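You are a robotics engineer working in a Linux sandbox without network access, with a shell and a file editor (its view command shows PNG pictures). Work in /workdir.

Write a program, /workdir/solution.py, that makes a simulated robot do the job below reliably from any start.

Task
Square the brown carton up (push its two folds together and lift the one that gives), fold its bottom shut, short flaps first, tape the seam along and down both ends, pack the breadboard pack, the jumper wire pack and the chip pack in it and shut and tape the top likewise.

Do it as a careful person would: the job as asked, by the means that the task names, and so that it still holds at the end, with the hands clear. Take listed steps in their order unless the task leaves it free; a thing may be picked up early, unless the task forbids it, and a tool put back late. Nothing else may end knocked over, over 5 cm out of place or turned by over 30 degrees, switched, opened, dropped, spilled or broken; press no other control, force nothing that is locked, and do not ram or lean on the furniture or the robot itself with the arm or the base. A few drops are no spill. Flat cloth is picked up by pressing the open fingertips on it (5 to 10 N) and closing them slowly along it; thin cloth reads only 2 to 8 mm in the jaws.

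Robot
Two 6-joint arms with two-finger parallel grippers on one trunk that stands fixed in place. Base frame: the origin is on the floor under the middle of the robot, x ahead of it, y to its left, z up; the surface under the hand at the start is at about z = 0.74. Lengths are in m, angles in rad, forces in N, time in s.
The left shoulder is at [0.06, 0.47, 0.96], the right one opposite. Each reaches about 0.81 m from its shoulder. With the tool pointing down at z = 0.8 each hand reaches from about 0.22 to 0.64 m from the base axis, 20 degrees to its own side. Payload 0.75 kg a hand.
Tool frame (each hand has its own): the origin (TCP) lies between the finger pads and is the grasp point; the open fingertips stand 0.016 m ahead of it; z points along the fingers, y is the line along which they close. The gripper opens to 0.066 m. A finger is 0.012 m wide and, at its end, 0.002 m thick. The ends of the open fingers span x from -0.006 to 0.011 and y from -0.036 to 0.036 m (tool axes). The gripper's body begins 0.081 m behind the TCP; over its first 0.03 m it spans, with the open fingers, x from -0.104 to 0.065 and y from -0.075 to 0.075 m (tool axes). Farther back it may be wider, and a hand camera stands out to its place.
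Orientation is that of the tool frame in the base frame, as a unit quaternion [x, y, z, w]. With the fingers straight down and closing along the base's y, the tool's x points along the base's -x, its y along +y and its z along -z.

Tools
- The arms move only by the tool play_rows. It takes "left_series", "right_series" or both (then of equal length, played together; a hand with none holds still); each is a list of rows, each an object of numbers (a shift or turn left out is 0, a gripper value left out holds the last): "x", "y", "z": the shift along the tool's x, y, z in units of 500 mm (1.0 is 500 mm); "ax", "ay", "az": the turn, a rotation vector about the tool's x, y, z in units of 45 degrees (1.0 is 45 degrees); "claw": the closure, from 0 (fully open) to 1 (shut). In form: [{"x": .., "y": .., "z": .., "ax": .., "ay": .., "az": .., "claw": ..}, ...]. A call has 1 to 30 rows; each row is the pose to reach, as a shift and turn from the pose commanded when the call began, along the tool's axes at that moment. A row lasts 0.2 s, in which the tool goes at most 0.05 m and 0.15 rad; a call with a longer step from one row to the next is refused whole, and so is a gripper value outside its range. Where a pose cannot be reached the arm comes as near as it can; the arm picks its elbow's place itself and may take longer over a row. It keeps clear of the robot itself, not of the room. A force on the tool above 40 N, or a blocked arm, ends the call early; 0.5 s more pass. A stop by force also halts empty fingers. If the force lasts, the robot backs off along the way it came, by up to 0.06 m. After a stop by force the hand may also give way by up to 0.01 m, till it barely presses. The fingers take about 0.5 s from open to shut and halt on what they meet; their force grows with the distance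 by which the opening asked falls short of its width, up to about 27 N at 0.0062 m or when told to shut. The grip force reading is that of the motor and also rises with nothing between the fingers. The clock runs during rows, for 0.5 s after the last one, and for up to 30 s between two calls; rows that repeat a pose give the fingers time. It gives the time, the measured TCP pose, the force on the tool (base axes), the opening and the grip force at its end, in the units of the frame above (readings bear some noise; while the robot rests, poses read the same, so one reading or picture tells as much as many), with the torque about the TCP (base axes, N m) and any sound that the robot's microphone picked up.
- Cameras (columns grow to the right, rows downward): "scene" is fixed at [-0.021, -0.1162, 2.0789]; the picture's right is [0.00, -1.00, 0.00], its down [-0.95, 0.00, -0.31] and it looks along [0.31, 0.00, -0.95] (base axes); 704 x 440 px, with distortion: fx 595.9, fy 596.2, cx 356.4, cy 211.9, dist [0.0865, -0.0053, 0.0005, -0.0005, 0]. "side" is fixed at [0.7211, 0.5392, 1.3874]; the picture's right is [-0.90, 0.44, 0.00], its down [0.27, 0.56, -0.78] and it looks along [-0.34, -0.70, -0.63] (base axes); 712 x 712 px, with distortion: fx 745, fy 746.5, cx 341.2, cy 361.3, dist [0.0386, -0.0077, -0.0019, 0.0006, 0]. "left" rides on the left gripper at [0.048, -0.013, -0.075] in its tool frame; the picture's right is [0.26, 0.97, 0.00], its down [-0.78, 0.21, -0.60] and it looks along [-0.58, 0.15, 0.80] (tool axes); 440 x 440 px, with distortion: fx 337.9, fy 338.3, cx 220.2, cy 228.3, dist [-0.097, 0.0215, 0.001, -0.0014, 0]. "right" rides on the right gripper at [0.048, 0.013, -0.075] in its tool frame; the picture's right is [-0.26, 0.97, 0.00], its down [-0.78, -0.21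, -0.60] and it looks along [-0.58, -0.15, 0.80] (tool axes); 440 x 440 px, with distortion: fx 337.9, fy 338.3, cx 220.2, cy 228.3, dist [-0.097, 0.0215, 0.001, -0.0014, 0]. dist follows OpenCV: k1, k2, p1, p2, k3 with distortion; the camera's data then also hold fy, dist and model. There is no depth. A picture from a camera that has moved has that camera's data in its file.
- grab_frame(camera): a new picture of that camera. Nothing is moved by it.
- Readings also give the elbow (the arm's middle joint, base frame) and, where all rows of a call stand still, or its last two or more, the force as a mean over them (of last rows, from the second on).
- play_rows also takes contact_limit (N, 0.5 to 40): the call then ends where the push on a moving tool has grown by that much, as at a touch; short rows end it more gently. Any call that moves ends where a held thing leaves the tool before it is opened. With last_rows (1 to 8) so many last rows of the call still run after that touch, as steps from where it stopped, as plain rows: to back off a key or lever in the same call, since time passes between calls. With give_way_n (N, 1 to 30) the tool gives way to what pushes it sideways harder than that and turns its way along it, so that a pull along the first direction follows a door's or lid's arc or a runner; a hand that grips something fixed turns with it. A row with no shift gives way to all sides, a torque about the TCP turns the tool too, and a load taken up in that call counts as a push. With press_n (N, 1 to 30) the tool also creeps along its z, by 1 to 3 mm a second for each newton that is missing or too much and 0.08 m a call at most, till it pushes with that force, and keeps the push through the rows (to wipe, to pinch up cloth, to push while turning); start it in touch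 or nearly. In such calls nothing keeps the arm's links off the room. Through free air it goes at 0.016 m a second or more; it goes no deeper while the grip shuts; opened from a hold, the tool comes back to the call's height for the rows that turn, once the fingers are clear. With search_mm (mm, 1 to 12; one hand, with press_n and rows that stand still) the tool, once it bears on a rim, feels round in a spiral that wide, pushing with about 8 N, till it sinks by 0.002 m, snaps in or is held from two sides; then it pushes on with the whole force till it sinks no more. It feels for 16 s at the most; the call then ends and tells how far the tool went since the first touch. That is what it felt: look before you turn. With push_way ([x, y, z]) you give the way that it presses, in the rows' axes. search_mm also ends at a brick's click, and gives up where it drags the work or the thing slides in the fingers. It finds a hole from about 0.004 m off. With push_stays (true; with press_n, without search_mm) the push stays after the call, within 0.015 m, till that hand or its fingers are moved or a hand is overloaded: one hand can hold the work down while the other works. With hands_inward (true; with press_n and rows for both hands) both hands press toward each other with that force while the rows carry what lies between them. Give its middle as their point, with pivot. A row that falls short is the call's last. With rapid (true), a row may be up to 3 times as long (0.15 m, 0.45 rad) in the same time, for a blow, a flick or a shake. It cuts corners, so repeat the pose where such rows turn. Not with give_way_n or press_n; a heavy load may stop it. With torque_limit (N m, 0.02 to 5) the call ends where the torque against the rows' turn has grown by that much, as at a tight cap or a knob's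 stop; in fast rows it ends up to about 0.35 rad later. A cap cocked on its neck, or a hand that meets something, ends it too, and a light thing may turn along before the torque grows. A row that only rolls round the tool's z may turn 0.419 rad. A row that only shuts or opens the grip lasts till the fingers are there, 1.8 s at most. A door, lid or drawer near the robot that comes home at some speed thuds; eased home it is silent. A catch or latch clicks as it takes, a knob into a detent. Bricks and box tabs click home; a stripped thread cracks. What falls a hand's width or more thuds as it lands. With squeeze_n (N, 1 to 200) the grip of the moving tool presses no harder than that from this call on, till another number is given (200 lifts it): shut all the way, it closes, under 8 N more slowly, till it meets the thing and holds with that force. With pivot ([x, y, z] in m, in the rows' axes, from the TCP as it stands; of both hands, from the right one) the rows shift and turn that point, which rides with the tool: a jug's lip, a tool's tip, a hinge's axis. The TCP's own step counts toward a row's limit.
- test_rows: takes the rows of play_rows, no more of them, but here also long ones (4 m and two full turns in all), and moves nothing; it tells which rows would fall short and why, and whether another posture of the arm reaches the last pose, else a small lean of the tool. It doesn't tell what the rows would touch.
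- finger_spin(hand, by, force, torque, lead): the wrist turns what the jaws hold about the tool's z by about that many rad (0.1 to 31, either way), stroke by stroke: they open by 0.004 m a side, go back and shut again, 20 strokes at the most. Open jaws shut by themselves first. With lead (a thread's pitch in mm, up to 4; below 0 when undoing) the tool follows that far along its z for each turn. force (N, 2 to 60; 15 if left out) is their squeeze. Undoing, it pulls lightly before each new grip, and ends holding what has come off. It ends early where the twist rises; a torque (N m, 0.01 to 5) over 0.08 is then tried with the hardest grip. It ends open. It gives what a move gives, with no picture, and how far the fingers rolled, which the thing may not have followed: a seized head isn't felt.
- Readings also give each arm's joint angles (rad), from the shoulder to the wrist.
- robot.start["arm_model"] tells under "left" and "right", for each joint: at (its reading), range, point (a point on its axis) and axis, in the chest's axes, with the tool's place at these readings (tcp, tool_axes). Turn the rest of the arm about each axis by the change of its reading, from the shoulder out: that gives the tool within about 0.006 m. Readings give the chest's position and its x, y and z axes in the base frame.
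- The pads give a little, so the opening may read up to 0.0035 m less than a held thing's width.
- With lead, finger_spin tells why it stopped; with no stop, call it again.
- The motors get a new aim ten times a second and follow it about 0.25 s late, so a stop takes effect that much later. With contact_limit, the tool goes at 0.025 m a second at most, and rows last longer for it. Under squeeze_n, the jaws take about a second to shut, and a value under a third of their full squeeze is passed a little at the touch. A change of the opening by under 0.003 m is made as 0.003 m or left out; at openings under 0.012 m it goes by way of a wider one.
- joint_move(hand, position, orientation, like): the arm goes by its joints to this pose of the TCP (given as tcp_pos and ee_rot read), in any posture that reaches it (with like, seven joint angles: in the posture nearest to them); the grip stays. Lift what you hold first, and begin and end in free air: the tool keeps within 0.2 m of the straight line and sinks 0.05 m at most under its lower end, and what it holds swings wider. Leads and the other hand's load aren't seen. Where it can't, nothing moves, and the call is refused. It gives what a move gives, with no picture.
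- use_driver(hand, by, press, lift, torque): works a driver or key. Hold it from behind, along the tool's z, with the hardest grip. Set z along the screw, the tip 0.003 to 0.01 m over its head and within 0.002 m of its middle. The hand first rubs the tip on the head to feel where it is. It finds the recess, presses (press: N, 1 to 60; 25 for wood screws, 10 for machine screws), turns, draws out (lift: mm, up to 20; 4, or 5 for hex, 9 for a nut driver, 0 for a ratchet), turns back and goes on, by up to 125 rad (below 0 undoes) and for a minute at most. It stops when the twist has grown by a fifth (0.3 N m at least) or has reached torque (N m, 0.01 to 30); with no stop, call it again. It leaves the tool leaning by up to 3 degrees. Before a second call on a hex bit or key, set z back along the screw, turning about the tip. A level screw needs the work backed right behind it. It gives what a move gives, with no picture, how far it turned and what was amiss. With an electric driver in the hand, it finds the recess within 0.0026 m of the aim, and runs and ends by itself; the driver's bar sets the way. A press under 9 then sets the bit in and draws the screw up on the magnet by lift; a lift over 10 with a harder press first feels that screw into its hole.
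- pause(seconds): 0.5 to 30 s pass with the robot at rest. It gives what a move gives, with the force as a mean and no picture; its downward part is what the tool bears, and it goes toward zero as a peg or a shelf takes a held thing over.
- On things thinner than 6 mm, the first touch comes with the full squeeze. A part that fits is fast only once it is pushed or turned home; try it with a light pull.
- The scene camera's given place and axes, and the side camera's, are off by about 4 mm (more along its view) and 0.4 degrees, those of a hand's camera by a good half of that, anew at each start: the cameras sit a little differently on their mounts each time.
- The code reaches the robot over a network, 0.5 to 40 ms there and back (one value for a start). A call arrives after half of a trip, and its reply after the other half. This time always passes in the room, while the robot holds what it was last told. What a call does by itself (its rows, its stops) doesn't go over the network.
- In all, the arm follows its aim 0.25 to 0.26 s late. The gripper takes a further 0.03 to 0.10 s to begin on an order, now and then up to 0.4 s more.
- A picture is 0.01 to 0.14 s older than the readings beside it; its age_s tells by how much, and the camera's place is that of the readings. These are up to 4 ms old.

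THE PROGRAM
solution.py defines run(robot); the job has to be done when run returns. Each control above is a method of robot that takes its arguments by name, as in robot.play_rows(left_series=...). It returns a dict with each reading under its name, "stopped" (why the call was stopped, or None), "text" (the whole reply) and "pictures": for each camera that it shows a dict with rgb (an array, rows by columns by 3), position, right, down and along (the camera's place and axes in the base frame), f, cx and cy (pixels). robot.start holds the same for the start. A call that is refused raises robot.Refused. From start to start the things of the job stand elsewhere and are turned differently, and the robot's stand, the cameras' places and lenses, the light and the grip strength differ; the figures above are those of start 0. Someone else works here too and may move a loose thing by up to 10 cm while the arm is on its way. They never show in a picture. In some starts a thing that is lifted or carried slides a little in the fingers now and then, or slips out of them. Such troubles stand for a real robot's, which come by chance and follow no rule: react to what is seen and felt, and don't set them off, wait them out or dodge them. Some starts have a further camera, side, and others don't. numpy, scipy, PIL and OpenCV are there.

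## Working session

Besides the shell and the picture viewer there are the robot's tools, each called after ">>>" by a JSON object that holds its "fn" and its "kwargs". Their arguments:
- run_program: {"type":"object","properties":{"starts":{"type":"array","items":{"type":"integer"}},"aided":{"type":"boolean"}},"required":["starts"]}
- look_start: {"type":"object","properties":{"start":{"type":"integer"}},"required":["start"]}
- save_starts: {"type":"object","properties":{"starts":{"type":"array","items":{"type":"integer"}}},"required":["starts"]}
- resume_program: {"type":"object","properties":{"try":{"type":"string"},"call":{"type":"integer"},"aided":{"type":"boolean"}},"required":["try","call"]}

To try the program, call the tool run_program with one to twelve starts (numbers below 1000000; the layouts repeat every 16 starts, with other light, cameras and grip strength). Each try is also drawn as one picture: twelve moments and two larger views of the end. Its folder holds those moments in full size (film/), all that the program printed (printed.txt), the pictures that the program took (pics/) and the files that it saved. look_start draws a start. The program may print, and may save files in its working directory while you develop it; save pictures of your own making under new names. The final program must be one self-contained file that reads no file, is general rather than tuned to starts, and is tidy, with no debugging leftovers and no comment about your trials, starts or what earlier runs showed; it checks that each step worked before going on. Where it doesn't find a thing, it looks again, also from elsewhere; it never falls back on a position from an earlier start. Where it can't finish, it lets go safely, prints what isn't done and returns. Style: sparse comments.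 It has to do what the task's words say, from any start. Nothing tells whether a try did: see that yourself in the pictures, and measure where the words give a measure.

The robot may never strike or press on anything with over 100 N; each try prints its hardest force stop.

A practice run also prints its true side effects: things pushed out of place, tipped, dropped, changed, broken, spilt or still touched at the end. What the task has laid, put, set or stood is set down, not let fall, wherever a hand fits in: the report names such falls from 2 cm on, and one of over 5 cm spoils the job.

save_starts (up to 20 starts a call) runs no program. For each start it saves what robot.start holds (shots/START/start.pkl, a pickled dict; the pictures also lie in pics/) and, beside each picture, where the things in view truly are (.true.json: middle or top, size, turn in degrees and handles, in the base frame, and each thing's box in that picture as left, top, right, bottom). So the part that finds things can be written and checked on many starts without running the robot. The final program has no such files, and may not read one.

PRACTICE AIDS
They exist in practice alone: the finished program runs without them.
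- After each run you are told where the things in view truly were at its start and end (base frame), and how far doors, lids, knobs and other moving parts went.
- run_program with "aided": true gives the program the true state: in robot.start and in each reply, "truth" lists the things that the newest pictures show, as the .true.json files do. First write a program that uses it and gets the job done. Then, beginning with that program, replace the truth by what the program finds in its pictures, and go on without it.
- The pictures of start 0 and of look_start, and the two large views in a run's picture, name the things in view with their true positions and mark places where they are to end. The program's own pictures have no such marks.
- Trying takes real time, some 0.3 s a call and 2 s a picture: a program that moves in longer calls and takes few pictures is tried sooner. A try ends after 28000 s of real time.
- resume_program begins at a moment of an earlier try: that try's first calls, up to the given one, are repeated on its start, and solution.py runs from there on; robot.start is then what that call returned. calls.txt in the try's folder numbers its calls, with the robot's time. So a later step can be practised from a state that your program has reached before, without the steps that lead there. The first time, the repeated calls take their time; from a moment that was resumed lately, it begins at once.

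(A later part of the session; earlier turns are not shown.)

>>> {"fn": "run_program", "kwargs": {"starts": [27,28,29,30,31,32], "aided": true}}

```text
start 27: the program ran to its end; ended at 1329 s after 879 calls; force stops 0; side effects: none; picture: runs/078_start27/film.png
truly, at the start (base frame, m): brown carton middle [0.411, -0.099, 0.742], turned -104.0 degrees; breadboard pack middle [0.571, 0.13, 0.75], turned 115.0 degrees; brown carton inside top [0.368, -0.089, 0.813], turned -104.0 degrees; jumper wire pack middle [0.364, 0.147, 0.753], turned -15.0 degrees; chip pack middle [0.248, 0.061, 0.752], turned 123.0 degrees; brown carton back wall middle [0.378, -0.235, 0.751], turned to 178.0 degrees (shut 90.0, open 0.0); brown carton back bottom flap middle [0.294, -0.215, 0.751], turned to 0.0 degrees (shut 90.0, open 0.0); brown carton back top flap middle [0.462, -0.255, 0.751], turned to 0.0 degrees (shut 90.0, open 0.0); brown carton front bottom flap middle [0.327, -0.079, 0.742], turned to 0.0 degrees (shut 90.0, open 0.0); brown carton left wall middle [0.418, -0.07, 0.748], turned to 2.0 degrees (shut 90.0, open 0.0); brown carton left bottom flap middle [0.338, -0.05, 0.748], turned to 0.0 degrees (shut 90.0, open 0.0); brown carton front top flap middle [0.495, -0.119, 0.742], turned to 0.0 degrees (shut 90.0, open 0.0); brown carton left top flap middle [0.498, -0.089, 0.748], turned to 0.0 degrees (shut 90.0, open 0.0); red tape gun middle [0.363, -0.434, 0.769], turned 8.0 degrees; red meter lead middle [0.57, 0.408, 0.806]; black meter lead middle [0.576, 0.406, 0.806]
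truly, at the end (base frame, m): brown carton middle [0.294, -0.156, 0.861], turned -51.0 degrees; breadboard pack middle [0.378, 0.563, 0.81], turned -180.0 degrees; brown carton inside top [0.35, -0.111, 0.906], turned -51.0 degrees; jumper wire pack middle [0.376, 0.477, 0.813], turned 0.0 degrees; chip pack middle [0.374, 0.391, 0.812], turned 180.0 degrees; red tape gun middle [0.366, -0.436, 0.769], turned 8.0 degrees; brown carton front bottom flap middle [0.322, -0.134, 0.913], turned to 88.4 degrees (shut 90.0, open 0.0); brown carton right bottom flap middle [0.395, -0.164, 0.908], turned to 90.0 degrees (shut 90.0, open 0.0); brown carton left wall middle [0.288, -0.034, 0.861], turned to 87.2 degrees (shut 90.0, open 0.0); brown carton right wall middle [0.416, -0.192, 0.861], turned to 87.2 degrees (shut 90.0, open 0.0); brown carton left bottom flap middle [0.309, -0.063, 0.908], turned to 90.0 degrees (shut 90.0, open 0.0); brown carton back bottom flap middle [0.382, -0.093, 0.912], turned to 90.3 degrees (shut 90.0, open 0.0); brown carton front top flap middle [0.294, -0.156, 0.775], turned to 0.4 degrees (shut 90.0, open 0.0); brown carton left top flap middle [0.288, -0.034, 0.779], turned to 0.0 degrees (shut 90.0, open 0.0); brown carton right top flap middle [0.416, -0.193, 0.779], turned to -0.0 degrees (shut 90.0, open 0.0); brown carton back wall middle [0.41, -0.071, 0.861], turned to 92.8 degrees (shut 90.0, open 0.0)
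truly, parts that move: brown carton back wall turns from 90 (shut) to 0 (open) degrees: 178 at the start, 45 to 178 on the way, 92.8 at the end; brown carton back bottom flap turns from 90 (shut) to 0 (open) degrees: 0 at the start, -0.5 to 90.4 on the way, 90.3 at the end; brown carton back top flap turns from 90 (shut) to 0 (open) degrees: 0 at the start, -1 to 4.4 on the way, 1.4 at the end; brown carton front bottom flap turns from 90 (shut) to 0 (open) degrees: 0 at the start, -0.7 to 90.3 on the way, 88.4 at the end; brown carton left wall turns from 90 (shut) to 0 (open) degrees: 2 at the start, 2 to 135 on the way, 87.2 at the end; brown carton left bottom flap turns from 90 (shut) to 0 (open) degrees: 0 at the start, 0 to 132.3 on the way, 90 at the end; brown carton front top flap turns from 90 (shut) to 0 (open) degrees: 0 at the start, -2 to 6.5 on the way, 0.4 at the end; brown carton left top flap turns from 90 (shut) to 0 (open) degrees: 0 at the start, 0 to 0 on the way, 0 at the end
!!@280 the tape does not take [('start_strip', 1627)]
!!@408 the right arm cannot reach [ 0.411 -0.237  1.058] [('start_strip', 1623), ('roll', 1582), ('order', 231)]
!!@436 the right arm cannot reach [ 0.411 -0.237  1.057] [('start_strip', 1623), ('roll', 1582), ('order', 231)]
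!!@467 the right arm cannot reach [ 0.41  -0.237  1.058] [('start_strip', 1623), ('roll', 1582), ('order', 231)]
!!@499 the right arm cannot reach [ 0.41  -0.237  1.057] [('start_strip', 1623), ('roll', 1582), ('order', 231)]
!!@531 the right arm cannot reach [ 0.41  -0.237  1.057] [('start_strip', 1623), ('roll', 1582), ('order', 231)]
!!@543 the strip could not be begun [('seal', 1750)]
!!@579 the right arm cannot reach [ 0.42  -0.228  1.058] [('start_strip', 1623), ('roll', 1582), ('order', 231)]

start 28: the program ran to its end; ended at 1057 s after 689 calls; force stops 0; side effects: none; picture: runs/078_start28/film.png
truly, at the start (base frame, m): brown carton middle [0.354, -0.138, 0.742], turned -73.0 degrees; breadboard pack middle [0.636, 0.068, 0.75], turned -28.0 degrees; brown carton inside top [0.311, -0.151, 0.813], turned -73.0 degrees; jumper wire pack middle [0.412, 0.163, 0.753], turned 135.0 degrees; chip pack middle [0.386, 0.024, 0.752], turned -170.0 degrees; brown carton back wall middle [0.394, -0.272, 0.751], turned to 178.0 degrees (shut 90.0, open 0.0); brown carton left wall middle [0.345, -0.109, 0.748], turned to 2.0 degrees (shut 90.0, open 0.0); brown carton back bottom flap middle [0.311, -0.297, 0.751], turned to 0.0 degrees (shut 90.0, open 0.0); brown carton front bottom flap middle [0.271, -0.163, 0.742], turned to 0.0 degrees (shut 90.0, open 0.0); brown carton left bottom flap middle [0.266, -0.133, 0.748], turned to 0.0 degrees (shut 90.0, open 0.0); brown carton back top flap middle [0.476, -0.248, 0.751], turned to 0.0 degrees (shut 90.0, open 0.0); brown carton front top flap middle [0.436, -0.113, 0.742], turned to 0.0 degrees (shut 90.0, open 0.0); brown carton right wall middle [0.402, -0.301, 0.744], turned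 to 2.0 degrees (shut 90.0, open 0.0); brown carton left top flap middle [0.424, -0.086, 0.748], turned to 0.0 degrees (shut 90.0, open 0.0); brown carton right top flap middle [0.481, -0.277, 0.744], turned to -0.0 degrees (shut 90.0, open 0.0); red tape gun middle [0.493, -0.441, 0.769], turned 13.0 degrees
truly, at the end (base frame, m): brown carton middle [0.298, -0.143, 0.861], turned -52.0 degrees; breadboard pack middle [0.375, 0.563, 0.81], turned 0.0 degrees; brown carton inside top [0.355, -0.099, 0.906], turned -52.0 degrees; jumper wire pack middle [0.374, 0.478, 0.813], turned -180.0 degrees; chip pack middle [0.373, 0.39, 0.812], turned -180.0 degrees; brown carton left wall middle [0.293, -0.019, 0.861], turned to 88.9 degrees (shut 90.0, open 0.0); brown carton left bottom flap middle [0.315, -0.048, 0.908], turned to 90.0 degrees (shut 90.0, open 0.0); brown carton right bottom flap middle [0.397, -0.152, 0.908], turned to 90.0 degrees (shut 90.0, open 0.0); brown carton front bottom flap middle [0.326, -0.121, 0.913], turned to 89.0 degrees (shut 90.0, open 0.0); brown carton right wall middle [0.418, -0.18, 0.861], turned to 88.9 degrees (shut 90.0, open 0.0); red tape gun middle [0.495, -0.444, 0.769], turned 13.0 degrees; brown carton back bottom flap middle [0.385, -0.078, 0.912], turned to 90.3 degrees (shut 90.0, open 0.0); brown carton left top flap middle [0.293, -0.019, 0.779], turned to 0.0 degrees (shut 90.0, open 0.0); brown carton back wall middle [0.413, -0.056, 0.861], turned to 91.1 degrees (shut 90.0, open 0.0); brown carton front top flap middle [0.298, -0.143, 0.775], turned to 0.1 degrees (shut 90.0, open 0.0); brown carton right top flap middle [0.418, -0.18, 0.779], turned to -0.0 degrees (shut 90.0, open 0.0)
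truly, parts that move: brown carton back wall turns from 90 (shut) to 0 (open) degrees: 178 at the start, 45 to 178 on the way, 91.1 at the end; brown carton left wall turns from 90 (shut) to 0 (open) degrees: 2 at the start, 2 to 135 on the way, 88.9 at the end; brown carton back bottom flap turns from 90 (shut) to 0 (open) degrees: 0 at the start, 0 to 90.4 on the way, 90.3 at the end; brown carton front bottom flap turns from 90 (shut) to 0 (open) degrees: 0 at the start, -0.9 to 90.3 on the way, 89 at the end; brown carton left bottom flap turns from 90 (shut) to 0 (open) degrees: 0 at the start, 0 to 131.3 on the way, 90 at the end; brown carton back top flap turns from 90 (shut) to 0 (open) degrees: 0 at the start, -0.9 to 3.1 on the way, 1.5 at the end; brown carton front top flap turns from 90 (shut) to 0 (open) degrees: 0 at the start, -1.1 to 6.5 on the way, 0.1 at the end; brown carton right wall turns from 90 (shut) to 0 (open) degrees: 2 at the start, 2 to 135 on the way, 88.9 at the end
!!@367 the right arm cannot reach [ 0.435 -0.206  1.058] [('start_strip', 1623), ('roll', 1582), ('order', 231)]
!!@395 the right arm cannot reach [ 0.435 -0.205  1.057] [('start_strip', 1623), ('roll', 1582), ('order', 231)]
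!!@423 the right arm cannot reach [ 0.435 -0.206  1.058] [('start_strip', 1623), ('roll', 1582), ('order', 231)]
!!@454 the right arm cannot reach [ 0.435 -0.207  1.058] [('start_strip', 1623), ('roll', 1582), ('order', 231)]
!!@482 the right arm cannot reach [ 0.435 -0.206  1.058] [('start_strip', 1623), ('roll', 1582), ('order', 231)]
!!@495 the strip could not be begun [('seal', 1750)]
!!@549 the right arm cannot reach [ 0.425 -0.223  1.056] [('start_strip', 1623), ('roll', 1582), ('order', 231)]
!!@577 the right arm cannot reach [ 0.423 -0.223  1.056] [('start_strip', 1623), ('roll', 1582), ('order', 231)]

start 29: the program ran to its end; ended at 300 s after 216 calls; force stops 0; side effects: none; picture: runs/078_start29/film.png
truly, at the start (base frame, m): brown carton middle [0.432, -0.21, 0.742], turned -94.0 degrees; breadboard pack middle [0.604, 0.08, 0.75], turned 175.0 degrees; brown carton inside top [0.388, -0.207, 0.813], turned -94.0 degrees; jumper wire pack middle [0.517, -0.019, 0.753], turned 87.0 degrees; chip pack middle [0.371, 0.066, 0.752], turned 15.0 degrees; brown carton back wall middle [0.422, -0.349, 0.751], turned to 178.0 degrees (shut 90.0, open 0.0); brown carton back top flap middle [0.508, -0.356, 0.751], turned to 0.0 degrees (shut 90.0, open 0.0); brown carton back bottom flap middle [0.335, -0.343, 0.751], turned to 0.0 degrees (shut 90.0, open 0.0); brown carton right bottom flap middle [0.337, -0.373, 0.744], turned to -0.0 degrees (shut 90.0, open 0.0); red tape gun middle [0.424, -0.537, 0.769], turned 16.0 degrees; brown carton left bottom flap middle [0.353, -0.174, 0.748], turned to 0.0 degrees (shut 90.0, open 0.0); brown carton left wall middle [0.435, -0.18, 0.748], turned to 2.0 degrees (shut 90.0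, open 0.0); brown carton front top flap middle [0.518, -0.217, 0.742], turned to 0.0 degrees (shut 90.0, open 0.0); brown carton front bottom flap middle [0.346, -0.203, 0.742], turned to 0.0 degrees (shut 90.0, open 0.0); brown carton left top flap middle [0.517, -0.186, 0.748], turned to 0.0 degrees (shut 90.0, open 0.0); carton leaflet middle [0.771, -0.275, 0.873], turned -78.0 degrees
truly, at the end (base frame, m): brown carton middle [0.432, -0.21, 0.742], turned -94.0 degrees; breadboard pack middle [0.377, 0.564, 0.81], turned -179.0 degrees; brown carton inside top [0.388, -0.207, 0.813], turned -94.0 degrees; jumper wire pack middle [0.375, 0.477, 0.813], turned -180.0 degrees; chip pack middle [0.373, 0.39, 0.812], turned 0.0 degrees; brown carton right bottom flap middle [0.337, -0.373, 0.744], turned to -0.0 degrees (shut 90.0, open 0.0); brown carton back bottom flap middle [0.335, -0.343, 0.751], turned to 0.0 degrees (shut 90.0, open 0.0); red tape gun middle [0.424, -0.537, 0.769], turned 16.0 degrees; brown carton back wall middle [0.422, -0.349, 0.751], turned to 178.0 degrees (shut 90.0, open 0.0); brown carton front bottom flap middle [0.346, -0.203, 0.742], turned to 0.0 degrees (shut 90.0, open 0.0); brown carton back top flap middle [0.508, -0.356, 0.751], turned to 0.0 degrees (shut 90.0, open 0.0); brown carton left bottom flap middle [0.353, -0.174, 0.748], turned to 0.0 degrees (shut 90.0, open 0.0)
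truly, parts that move: brown carton back wall turns from 90 (shut) to 0 (open) degrees: 178 at the start, 178 to 178 on the way, 178 at the end; brown carton back top flap turns from 90 (shut) to 0 (open) degrees: 0 at the start, 0 to 0 on the way, 0 at the end; brown carton back bottom flap turns from 90 (shut) to 0 (open) degrees: 0 at the start, 0 to 0 on the way, 0 at the end; brown carton right bottom flap turns from 90 (shut) to 0 (open) degrees: -0 at the start, -0 to -0 on the way, -0 at the end; brown carton left bottom flap turns from 90 (shut) to 0 (open) degrees: 0 at the start, 0 to 0 on the way, 0 at the end; brown carton left wall turns from 90 (shut) to 0 (open) degrees: 2 at the start, 2 to 2 on the way, 2 at the end; brown carton front top flap turns from 90 (shut) to 0 (open) degrees: 0 at the start, 0 to 0 on the way, 0 at the end; brown carton front bottom flap turns from 90 (shut) to 0 (open) degrees: 0 at the start, 0 to 0 on the way, 0 at the end
!!@118 the left arm cannot reach [ 0.449 -0.161  0.825] [('<lambda>', 1725), ('square', 1183), ('place_flat', 1135), ('drag', 874), ('order', 231)]
!!@138 the left arm cannot reach [ 0.449 -0.16   0.809] [('<lambda>', 1725), ('square', 1183), ('place_flat', 1135), ('drag', 874), ('order', 231)]
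!!@158 the left arm cannot reach [ 0.448 -0.16   0.824] [('<lambda>', 1725), ('square', 1183), ('place_flat', 1135), ('drag', 874), ('order', 231)]
!!@178 the left arm cannot reach [ 0.449 -0.16   0.81 ] [('<lambda>', 1725), ('square', 1183), ('place_flat', 1135), ('drag', 874), ('order', 231)]
!!@198 the left arm cannot reach [ 0.447 -0.159  0.81 ] [('<lambda>', 1725), ('square', 1183), ('place_flat', 1135), ('drag', 874), ('order', 231)]
EXC Trouble('the carton does not open') [('<lambda>', 1883), ('square_up', 1725), ('until', 1701)] call 216

start 30: the program ran to its end; ended at 285 s after 223 calls; force stops 0; side effects: none; picture: runs/078_start30/film.png
truly, at the start (base frame, m): brown carton middle [0.485, -0.087, 0.742], turned -97.0 degrees; breadboard pack middle [0.413, 0.112, 0.75], turned 1.0 degrees; brown carton inside top [0.441, -0.081, 0.813], turned -97.0 degrees; jumper wire pack middle [0.533, 0.106, 0.753], turned -56.0 degrees; chip pack middle [0.315, 0.115, 0.752], turned 105.0 degrees; brown carton back bottom flap middle [0.382, -0.215, 0.751], turned to 0.0 degrees (shut 90.0, open 0.0); brown carton back wall middle [0.468, -0.225, 0.751], turned to 178.0 degrees (shut 90.0, open 0.0); brown carton front bottom flap middle [0.399, -0.076, 0.742], turned to 0.0 degrees (shut 90.0, open 0.0); brown carton left bottom flap middle [0.407, -0.047, 0.748], turned to 0.0 degrees (shut 90.0, open 0.0); brown carton left wall middle [0.489, -0.057, 0.748], turned to 2.0 degrees (shut 90.0, open 0.0); brown carton back top flap middle [0.554, -0.236, 0.751], turned to 0.0 degrees (shut 90.0, open 0.0); brown carton front top flap middle [0.571, -0.097, 0.742], turned to 0.0 degrees (shut 90.0, open 0.0); brown carton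 left top flap middle [0.571, -0.067, 0.748], turned to 0.0 degrees (shut 90.0, open 0.0); red tape gun middle [0.441, -0.464, 0.769], turned -1.0 degrees; red meter lead middle [0.62, 0.408, 0.806]; black meter lead middle [0.627, 0.406, 0.806]
truly, at the end (base frame, m): brown carton middle [0.26, -0.077, 0.861], turned -88.0 degrees; breadboard pack middle [0.376, 0.563, 0.81], turned 0.0 degrees; brown carton inside top [0.332, -0.074, 0.906], turned -88.0 degrees; jumper wire pack middle [0.375, 0.479, 0.813], turned 1.0 degrees; chip pack middle [0.376, 0.392, 0.812], turned -180.0 degrees; brown carton left bottom flap middle [0.328, -0.009, 0.922], turned to 67.8 degrees (shut 90.0, open 0.0); brown carton left wall middle [0.329, 0.024, 0.861], turned to 87.3 degrees (shut 90.0, open 0.0); brown carton right bottom flap middle [0.336, -0.146, 0.921], turned to 68.3 degrees (shut 90.0, open 0.0); brown carton right wall middle [0.336, -0.179, 0.861], turned to 87.3 degrees (shut 90.0, open 0.0); brown carton front bottom flap middle [0.26, -0.077, 0.948], turned to -0.2 degrees (shut 90.0, open 0.0); red tape gun middle [0.441, -0.464, 0.769], turned -1.0 degrees; brown carton left top flap middle [0.329, 0.024, 0.779], turned to 0.0 degrees (shut 90.0, open 0.0); brown carton right top flap middle [0.336, -0.179, 0.779], turned to -0.0 degrees (shut 90.0, open 0.0); brown carton back bottom flap middle [0.404, -0.078, 0.948], turned to -0.3 degrees (shut 90.0, open 0.0); brown carton back wall middle [0.404, -0.078, 0.861], turned to 92.7 degrees (shut 90.0, open 0.0)
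truly, parts that move: brown carton back bottom flap turns from 90 (shut) to 0 (open) degrees: 0 at the start, -0.3 to 0 on the way, -0.3 at the end; brown carton back wall turns from 90 (shut) to 0 (open) degrees: 178 at the start, 45 to 178 on the way, 92.7 at the end; brown carton front bottom flap turns from 90 (shut) to 0 (open) degrees: 0 at the start, -0.2 to 0.1 on the way, -0.2 at the end; brown carton left bottom flap turns from 90 (shut) to 0 (open) degrees: 0 at the start, 0 to 133.5 on the way, 67.8 at the end; brown carton left wall turns from 90 (shut) to 0 (open) degrees: 2 at the start, 2 to 135 on the way, 87.3 at the end; brown carton back top flap turns from 90 (shut) to 0 (open) degrees: 0 at the start, -1 to 2.1 on the way, 0.1 at the end; brown carton front top flap turns from 90 (shut) to 0 (open) degrees: 0 at the start, 0 to 6.2 on the way, 1.5 at the end; brown carton left top flap turns from 90 (shut) to 0 (open) degrees: 0 at the start, 0 to 0 on the way, 0 at the end
!!@212 the carton does not stand as it should [('find_carton', 1126), ('examine', 1120)]
EXC Trouble('the carton does not stand as it should') [('<lambda>', 1883), ('fold', 1731), ('until', 1698), ('find_carton', 1126), ('new', 1859), ('ex

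start 31: the program ran to its end; ended at 939 s after 622 calls; force stops 0; side effects: none; picture: runs/078_start31/film.png
truly, at the start (base frame, m): brown carton middle [0.423, -0.164, 0.742], turned -86.0 degrees; breadboard pack middle [0.545, 0.014, 0.75], turned 44.0 degrees; brown carton inside top [0.378, -0.167, 0.813], turned -86.0 degrees; jumper wire pack middle [0.4, 0.04, 0.753], turned -4.0 degrees; chip pack middle [0.248, 0.077, 0.752], turned 141.0 degrees; brown carton back bottom flap middle [0.345, -0.309, 0.751], turned to 0.0 degrees (shut 90.0, open 0.0); brown carton back wall middle [0.432, -0.304, 0.751], turned to 178.0 degrees (shut 90.0, open 0.0); brown carton front bottom flap middle [0.337, -0.17, 0.742], turned to 0.0 degrees (shut 90.0, open 0.0); brown carton left bottom flap middle [0.339, -0.139, 0.748], turned to 0.0 degrees (shut 90.0, open 0.0); brown carton left wall middle [0.421, -0.134, 0.748], turned to 2.0 degrees (shut 90.0, open 0.0); brown carton back top flap middle [0.518, -0.298, 0.751], turned to 0.0 degrees (shut 90.0, open 0.0); brown carton front top flap middle [0.509, -0.159, 0.742], turned to 0.0 degrees (shut 90.0, open 0.0); brown carton left top flap middle [0.503, -0.129, 0.748], turned to 0.0 degrees (shut 90.0, open 0.0); red tape gun middle [0.44, -0.52, 0.769], turned 25.0 degrees
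truly, at the end (base frame, m): brown carton middle [0.388, -0.113, 0.792], turned -61.0 degrees; breadboard pack middle [0.344, -0.141, 0.754], turned 31.0 degrees; brown carton inside top [0.326, -0.148, 0.748], turned -61.0 degrees; jumper wire pack middle [0.335, -0.146, 0.776], turned 28.0 degrees; chip pack middle [0.329, -0.148, 0.801], turned 30.0 degrees; brown carton right top flap middle [0.358, -0.209, 0.839], turned to 90.0 degrees (shut 90.0, open 0.0); brown carton back top flap middle [0.296, -0.17, 0.843], turned to 90.1 degrees (shut 90.0, open 0.0); brown carton right wall middle [0.376, -0.239, 0.792], turned to 87.9 degrees (shut 90.0, open 0.0); brown carton back wall middle [0.265, -0.187, 0.792], turned to 92.1 degrees (shut 90.0, open 0.0); red tape gun middle [0.448, -0.528, 0.769], turned 24.0 degrees; brown carton front top flap middle [0.357, -0.131, 0.843], turned to 90.3 degrees (shut 90.0, open 0.0); red meter lead middle [0.57, 0.358, 0.806]; brown carton left top flap middle [0.296, -0.092, 0.839], turned to 90.0 degrees (shut 90.0, open 0.0); brown carton left wall middle [0.277, -0.061, 0.792], turned to 87.9 degrees (shut 90.0, open 0.0); brown carton back bottom flap middle [0.296, -0.17, 0.742], turned to 90.0 degrees (shut 90.0, open 0.0); black meter lead middle [0.577, 0.356, 0.806]
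truly, parts that move: brown carton back bottom flap turns from 90 (shut) to 0 (open) degrees: 0 at the start, -0.2 to 90.4 on the way, 90 at the end; brown carton back wall turns from 90 (shut) to 0 (open) degrees: 178 at the start, 45 to 178 on the way, 92.1 at the end; brown carton front bottom flap turns from 90 (shut) to 0 (open) degrees: 0 at the start, -1 to 90.3 on the way, 90 at the end; brown carton left bottom flap turns from 90 (shut) to 0 (open) degrees: 0 at the start, 0 to 135.1 on the way, 89.7 at the end; brown carton left wall turns from 90 (shut) to 0 (open) degrees: 2 at the start, 2 to 135 on the way, 87.9 at the end; brown carton back top flap turns from 90 (shut) to 0 (open) degrees: 0 at the start, -1.1 to 90.3 on the way, 90.1 at the end; brown carton front top flap turns from 90 (shut) to 0 (open) degrees: 0 at the start, -0.7 to 90.4 on the way, 90.3 at the end; brown carton left top flap turns from 90 (shut) to 0 (open) degrees: 0 at the start, 0 to 127.1 on the way, 90 at the end

start 32: the program ran to its end; ended at 1009 s after 681 calls; force stops 0; side effects: none; picture: runs/078_start32/film.png
truly, at the start (base frame, m): brown carton middle [0.324, -0.124, 0.742], turned -102.0 degrees; breadboard pack middle [0.595, 0.119, 0.75], turned -38.0 degrees; brown carton inside top [0.28, -0.115, 0.813], turned -102.0 degrees; jumper wire pack middle [0.418, 0.076, 0.753], turned 91.0 degrees; chip pack middle [0.516, -0.049, 0.752], turned 68.0 degrees; brown carton back top flap middle [0.379, -0.279, 0.751], turned to 0.0 degrees (shut 90.0, open 0.0); brown carton back wall middle [0.295, -0.261, 0.751], turned to 178.0 degrees (shut 90.0, open 0.0); brown carton front top flap middle [0.408, -0.142, 0.742],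 turned to 0.0 degrees (shut 90.0, open 0.0); brown carton left top flap middle [0.411, -0.112, 0.748], turned to 0.0 degrees (shut 90.0, open 0.0); brown carton left wall middle [0.33, -0.094, 0.748], turned to 2.0 degrees (shut 90.0, open 0.0); brown carton back bottom flap middle [0.21, -0.243, 0.751], turned to 0.0 degrees (shut 90.0, open 0.0); brown carton front bottom flap middle [0.24, -0.106, 0.742], turned to 0.0 degrees (shut 90.0, open 0.0); brown carton left bottom flap middle [0.25, -0.077, 0.748], turned to 0.0 degrees (shut 90.0, open 0.0); red tape gun middle [0.428, -0.483, 0.769], turned 2.0 degrees
truly, at the end (base frame, m): brown carton middle [0.399, -0.125, 0.792], turned -60.0 degrees; breadboard pack middle [0.355, -0.154, 0.754], turned 31.0 degrees; brown carton inside top [0.337, -0.161, 0.748], turned -60.0 degrees; jumper wire pack middle [0.345, -0.156, 0.777], turned -150.0 degrees; chip pack middle [0.343, -0.157, 0.801], turned -150.0 degrees; brown carton right top flap middle [0.37, -0.221, 0.839], turned to 90.0 degrees (shut 90.0, open 0.0); brown carton back top flap middle [0.307, -0.182, 0.843], turned to 90.2 degrees (shut 90.0, open 0.0); brown carton right wall middle [0.388, -0.251, 0.792], turned to 88.2 degrees (shut 90.0, open 0.0); red tape gun middle [0.434, -0.486, 0.769], turned 2.0 degrees; brown carton back wall middle [0.276, -0.2, 0.792], turned to 91.8 degrees (shut 90.0, open 0.0); brown carton front top flap middle [0.368, -0.143, 0.843], turned to 90.3 degrees (shut 90.0, open 0.0); brown carton left top flap middle [0.306, -0.105, 0.839], turned to 90.0 degrees (shut 90.0, open 0.0); brown carton back bottom flap middle [0.307, -0.182, 0.742], turned to 90.0 degrees (shut 90.0, open 0.0); red meter lead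 middle [0.57, 0.408, 0.806]; brown carton left wall middle [0.287, -0.074, 0.792], turned to 88.2 degrees (shut 90.0, open 0.0); black meter lead middle [0.577, 0.406, 0.806]
truly, parts that move: brown carton back top flap turns from 90 (shut) to 0 (open) degrees: 0 at the start, -0.8 to 90.3 on the way, 90.2 at the end; brown carton back wall turns from 90 (shut) to 0 (open) degrees: 178 at the start, 45 to 178 on the way, 91.8 at the end; brown carton front top flap turns from 90 (shut) to 0 (open) degrees: 0 at the start, -0.7 to 90.4 on the way, 90.3 at the end; brown carton left top flap turns from 90 (shut) to 0 (open) degrees: 0 at the start, 0 to 131.3 on the way, 90 at the end; brown carton left wall turns from 90 (shut) to 0 (open) degrees: 2 at the start, 2 to 135 on the way, 88.2 at the end; brown carton back bottom flap turns from 90 (shut) to 0 (open) degrees: 0 at the start, -0.5 to 90.4 on the way, 90 at the end; brown carton front bottom flap turns from 90 (shut) to 0 (open) degrees: 0 at the start, -1 to 90.3 on the way, 90 at the end; brown carton left bottom flap turns from 90 (shut) to 0 (open) degrees: 0 at the start, 0 to 128.2 on the way, 89.7 at the end
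!!@107 a move was stopped: stopped in row 7 (left hand): the held thing left  [('set_aside', 993), ('pick', 936)]
```

```bash
cd /workdir && ls runs | tail -8 && wc -l p/*.py && cat p/o_tape.py
```

```text
076_start21
077_start21
078_start27
078_start28
078_start29
078_start30
078_start31
078_start32
  137 p/a_geo.py
  254 p/b_arms.py
  245 p/c_eye.py
  198 p/d_look.py
  199 p/e_packs.py
  253 p/m_job.py
   95 p/n_flaps.py
  269 p/o_tape.py
  148 p/q_job.py
  112 p/z_dev.py
 1910 total


# Handling the tape gun

GUN_TOOL = Ry(-38) @ DOWN
ROLLER, ROLLER_RADIUS = GUN_TOOL.T @ V(0.1883, -0.0327, 0.003), 0.0125
GUN_WEIGHT, GUN_HIGH = UP * 4.5, (V(0.38, -0.42, 1.06), Rz(20) @ GUN_TOOL)
GUN_AT, GUN_TURN_AT = Gun(0.46, -0.46, 10), Gun(0.45, -0.45, 25)


class GunHandling(Folding):
    gun_home, gun_taken = None, False

    def find_gun(self):
        """The gun, or None unless two views agree that it lies flat."""
        with suppress(Unseen):
            gun = self.search("tape gun", self.spot_gun, ["right"])
            x, y, z = gun.c - gun.W[:, 0] * 0.04
            for q in self.vantages("right", V(np.clip(x, 0.3, 0.55), max(y, -0.5), z), (0.3, 0.26))[:1]:
                self.peer("right", q)
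            closer, agree = gun.refitted([self.look("right")], 0.005)
            if agree > (60 if gun.apart(closer)[0] < 0.006 else 150):
                return closer
            self.rest(["right"])

    def followed(self, poses, bend):
        """As many of the poses as the right hand can pass through, clear of the wall, the platform and the carton."""
        R, last = self.right, None
        for k, (p, axes) in enumerate(poses):
            q, points = R.posture(p, axes, bend), p + HAND_POINTS @ axes.T
            x, y, z = points[HAND_POINTS[:, 2] < -0.05].T
            easy = R.margin(q) > 0.06 and q[2] > 0.5 and abs(q[3]) < 2.2 and abs(q[4]) > 0.22 and (not k or np.abs(q - last).max() < 0.8)
            clear = p[0] > 0.25 and y.min() > self.table_edge - 0.015 and (z > np.where(x < 0.195, PLATFORM, TABLE) + 0.01).all()
            if not (easy and clear) or self.carton.holds(points, 0.01).any():
                return poses[:k]
            last = q
        return poses

    def over_gun(self, gun, height):
        """The hand pitches up as far as needed to keep the wrist from going straight."""
        p, R = gun.grip()
        for pitch in np.arange(0, 1 + 400 * height):
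            q = self.right.posture(p + UP * height, R @ Ry(-pitch))
            if q is None or q[4] > 0.35:
                break
        return p + UP * height, R @ Ry(-pitch)

    def can_take(self, gun):
        return len(self.followed([self.over_gun(gun, height) for height in (0.045, 0.03, 0.012, 0)], -1)) == 4

    def gun_spot(self):
        return self.gun_home if self.gun_home and self.can_take(self.gun_home) else GUN_AT

    def shut_on_gun(self, gun):
        self.go({"right": (None, None, 1)}, hold=5)
        if not 0.018 < self.right.width < 0.036:
            raise Trouble("the fingers missed the tape gun")
        self.gun_home = self.gun_home or gun

    def lay_out_gun(self, goal, good):
        """However the gun has come to rest, work it toward the goal till it lies as is good."""
        for _ in range(9):
            gun = self.find_gun() or self.find_gun()
            if gun is None:
                self.nudge_gun()
            elif gun.side < 0:
                self.turn_gun(gun) if gun.near(GUN_TURN_AT) else self.move_gun(gun, GUN_TURN_AT)
            elif good(gun):
                return gun
            else:
                self.move_gun(gun, goal)
        raise Trouble("the tape gun does not lie as it should")

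    def take_gun(self):
        gun = self.lay_out_gun(self.gun_spot(), self.can_take)
        self.swing({"right": GUN_HIGH})
        self.swing({"right": (*self.over_gun(gun, 0.045), 0)}, bend=-1)
        again, agree = gun.refitted([self.look(), self.look("right")])
        if agree < 30 or gun.apart(again)[0] > 0.006:
            raise Trouble("the tape gun has been moved")
        self.steer({"right": self.over_gun(gun, 0.012)})
        self.steer({"right": self.over_gun(gun, 0)}, step=0.006)
        self.settle(["right"], 0.001)
        self.shut_on_gun(gun)
        self.gun_taken = True
        self.steer({"right": self.over_gun(gun, 0.045)}, brace={"right": GUN_WEIGHT})
        self.swing({"right": GUN_HIGH})
        self.right.use(ROLLER)

    def holds_gun(self):
        self.gun_taken &= self.right.width > 0.004
        return self.gun_taken

    def return_gun(self):
        spot = self.gun_spot()
        self.right.use(np.zeros(3))
        self.swing({"right": GUN_HIGH})
        self.swing({"right": self.over_gun(spot, 0.045)}, bend=-1)
        self.steer({"right": self.over_gun(spot, 0.015)}, brace={"right": GUN_WEIGHT})
        self.steer({"right": self.over_gun(spot, 0.001)}, brace={"right": GUN_WEIGHT}, step=0.008)
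        self.gun_taken = False
        self.go({"right": (None, None, 0)}, hold=3)
        self.go({"right": self.over_gun(spot, 0.045)})
        self.rest(["right"])

    def move_gun(self, gun, goal):
        """Draw the lying gun toward the goal, as far as one grasp allows."""
        if abs(gun.apart(goal)[1]) > 60:
            goal = GUN_AT
        ways = []
        for lean, pitch, spin, bend in product((0, 15, -15, 30, -30), (-10, 10, -38, -55), (0, 180), (1, -1)):
            poses = [gun.toward(goal, part).grip(0.105, pitch, lean, spin) for part in np.linspace(0, 1, 13)]
            p, R = poses[0]
            ways.append((self.followed([(p + UP * 0.04 - R[:, 2] * 0.04, R), (p + UP * 0.04, R)] + poses, bend), bend))
        poses, bend = max(ways, key=lambda way: len(way[0]))
        if len(poses) < 5:
            return self.nudge_gun()
        self.swing({"right": (*poses[0], 0.25)}, bend=bend)
        for pose in poses[1:3]:
            self.steer({"right": pose}, step=0.01)
        self.shut_on_gun(gun)
        self.go({"right": [(p + UP * 0.002, R) for p, R in poses[3:]]}, 0.012)
        self.steer({"right": ()})
        self.go({"right": (None, None, 0.25)}, hold=3)
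        self.go({"right": (self.right.at + UP * 0.04,)}, 0.015)
        self.rest(["right"])

    def turn_gun(self, gun):
        """Lift the gun by its tail till it hangs, spin it round, and lay it down nose first."""
        (tail, R), ahead = gun.grip(0.165, 0, 0, 180), gun.W[:, 0]
        arc = lambda angle: tail + 0.28 * (UP * sin(angle) + ahead * (1 - cos(angle)))
        self.swing({"right": (tail + UP * 0.05, R, 0.25)})
        self.steer({"right": (tail + UP * 0.012,)})
        self.steer({"right": (tail,)}, step=0.006)
        self.shut_on_gun(gun)
        self.go({"right": [(arc(20),), (arc(40),), (arc(55),), (arc(55) + UP * 0.08,)]}, 0.015)
        self.swing({"right": (self.right.at, gun.W @ DOWN)})
        self.go({"right": (None, gun.W @ Ry(-45) @ DOWN)})
        self.go({"right": [(arc(angle), gun.W @ Ry(-0.8 * angle) @ DOWN) for angle in (55, 40, 20, 2)]}, 0.015)
        self.go({"right": (None, None, 0.25)}, hold=3)
        self.go({"right": (tail + UP * 0.08,)})
        self.rest(["right"])

    def nudge_gun(self):
        """Feel along the line of sight for the gun's roll, press on it and draw it aside, so that it falls flat."""
        self.rest(["right"])
        roll, ray, handle = self.search("tape gun", self.spot_roll, ["right"])
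        toward, across = capped((GUN_AT.c - roll) * (1, 1, 0) / 0.1, 1), np.cross(UP, handle)
        aside = unit(toward + across * np.copysign(1, across @ toward))
        line = [roll + UP * 0.03 + ray * (z - roll[2] - 0.03) / ray[2] for z in np.arange(1.04, 0.765, -0.02)]
        passed = lambda R, way: self.followed([(p - R[:, 2] * 0.016, R) for p in way], 1)
        R = max((Rx(lean) @ Ry(pitch) @ DOWN @ Rz(spin) for lean, pitch, spin in product((0, -15, -30, -45), (-10, -30), (0, 90, -90))),
                key=lambda R: len(passed(R, line)))
        last = len(passed(R, line)) - 1
        if last < 4:
            raise Trouble("the tape gun is out of reach")
        first = 6 * (last > 8)
        self.right.use(V(0, 0, 0.016))
        self.swing({"right": (line[0], R, 1)})
        self.steer({"right": (line[first],)})
        self.feel(["right"], ray, 4.0, np.linalg.norm(line[last] - line[first]), 0.005)
        way = [self.right.pos + aside * 0.02 * k for k in range(5)]
        for p in way[:len(passed(R, way))]:
            self.steer({"right": (p,)}, {"right": -UP * 8}, step=0.008, by_force=False)
        self.right.relax()
        self.go({"right": (V(*self.right.at[:2], 1.04),)})
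        self.rest(["right"])


# Taping

WALL = ENDS + ROLLER_RADIUS


class Taping(GunHandling):
    def roller_room(self, box, u, z, lean, cant=0):
        """The gun upright over the seam, leaning back by `lean`; z counts from the shut flaps.
        Gives the room that the joints have there, and the pose."""
        at = box.at(u, 0.004 * (u > 0.08), z + 0.002)
        R = box.W @ Ry(cant) @ np.column_stack([-UP, -Y, -X]) @ Rz(lean) @ GUN_TOOL
        q = self.right.posture(at - R @ ROLLER, R)
        return -9 - lean if q is None else min(self.right.margin(q), q[2] - 0.43, q[4] - 0.12, -q[5]), (at, R)

    def roller_pose(self, box, u, z, lean):
        """Where the arm has little room, the gun leans less or cants a little."""
        ways = [(lean - less, 0) for less in range(0, 13, 2)] if lean > 55 else [(lean, cant) for cant in (0, -2, 2, -4, 4, -6, 6)]
        return max((self.roller_room(box, u, z, *way) for way in ways), key=lambda found: min(found[0], 0.15))[1]

    def tape_room(self, box):
        turned = Box(box.end, *box.c[:2], box.yaw - 2)
        return min(self.roller_room(box, -WALL, -0.048, 10)[0], self.roller_room(turned, WALL, -0.052, 64)[0], 0.2)

    def tape_place(self, end):
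        """Where the carton has to stand for the right arm to get at both end walls."""
        places = product((0.34, 0.33), (-0.12, -0.13, -0.14, -0.15, -0.16), range(27, 41))
        return max((Box(end, *place) for place in places), key=self.tape_room)

    def roll(self, box, u, z, lean, ahead=0.0, down=0.0, step=0.008):
        """Move the roller, pressing with these forces; tells whether the tape was heard to take."""
        before = self.heard.count("rip")
        self.steer({"right": self.roller_pose(box, u, z, lean)}, brace={"right": GUN_WEIGHT + box.u * ahead - UP * down}, step=step)
        if not self.holds_gun():
            raise Trouble("the tape gun has slipped out")
        return self.heard.count("rip") > before

    def run_wall(self, box, side, stops):
        """Roll along an end wall by these stops, each (z, lean), going deeper wherever the tape isn't heard to take.
        The gun pries the jaws, the more the weaker they are, and on the left wall its roller sinks as it does."""
        R = self.right
        free, least, depth = R.width, 0.003 + 0.0008 * max(33 - R.grip, 0), 0.0
        for k, (z, lean) in enumerate(stops):
            taken = False
            for _ in range(2 if k and side > 0 else 8):
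                sunk = np.clip(11 * (R.width - free), 0, 0.025) * (side > 0)
                taken |= self.roll(box, side * (WALL - depth), z + sunk, lean, -side * 4.5)
                if depth > 0.02 or taken and k:
                    break
                depth += 0.003
                if taken and depth > least:
                    break
            if side < 0 and not (taken or k):
                return False
        return True

    def hold_aside(self, box):
        """The left hand leaves the seam and holds the carton by the far flap."""
        L = self.left
        L.relax()
        self.go({"left": [(L.at + UP * 0.012,), (L.at + UP * 0.03 + box.u * 0.06,)]}, 0.012)
        L.use(V(0.011, 0, 0.016))
        spot = box.at(0.05, 0.05, 0.005)
        self.swing({"left": (spot + UP * 0.03, box.W @ Rz(-65) @ leaning("left", 45) @ Rz(90), 1)})
        self.steer({"left": (spot + UP * 0.006,)})
        self.steer({"left": (spot,)}, {"left": -UP * 16}, by_force=False)

    def start_strip(self, box):
        """Fetch the gun and run the tape up the right end."""
        self.take_gun()
        ready = self.roller_pose(box, -WALL - 0.045, 0.05, 30)
        self.swing({"right": ready})
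        self.roll(box, -WALL - 0.03, -0.049, 18, step=0.02)
        self.roll(box, -WALL - 0.008, -0.047, 7)
        if not self.run_wall(box, -1, ((-0.047, 6), (-0.028, 9), (-0.009, 12))):
            self.roll(box, -WALL - 0.03, -0.04, 18)
            self.go({"right": ready})
            raise Trouble("the tape does not take")
        return True

    def end_strip(self, box):
        """Run the tape along the seam and down the left end, cut it, and put the gun back."""
        L = self.left
        self.roll(box, -WALL - 0.002, 0.022, 18, 0, -2)
        self.roll(box, 0.008 - ENDS, 0.022, 18, 0, -1)
        self.roll(box, 0.008 - ENDS, ROLLER_RADIUS, 16, 1, 6)
        self.roll(box, -0.045, ROLLER_RADIUS, 14, 1, 7)
        self.hold_aside(box)
        self.roll(box, 0.03, ROLLER_RADIUS, 16, 1, 7)
        self.roll(box, ENDS - 0.006, ROLLER_RADIUS, 24, 1, 7)
        self.roll(box, WALL - 0.004, 0.016, 50)
        self.roll(box, WALL + 0.004, -0.004, 70)
        self.roll(box, WALL + 0.004, -0.01, 70)
        self.run_wall(box, 1, ((-0.01, 70), (-0.029, 67), (-0.048, 63)))
        self.roll(box, WALL + 0.014, -0.038, 60)
        for z, lean, step in ((-0.02, 50, 0.006), (0.02, 36, 0.009), (0.07, 15, 0.012)):
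            self.roll(box, WALL + 0.028, z, lean, step=step)
        L.relax()
        self.go({"left": [(L.at + UP * 0.015,), (L.at + UP * 0.05 + box.u * 0.09 + box.v * 0.07,)]}, 0.015)
        self.return_gun()
        self.rest()
```

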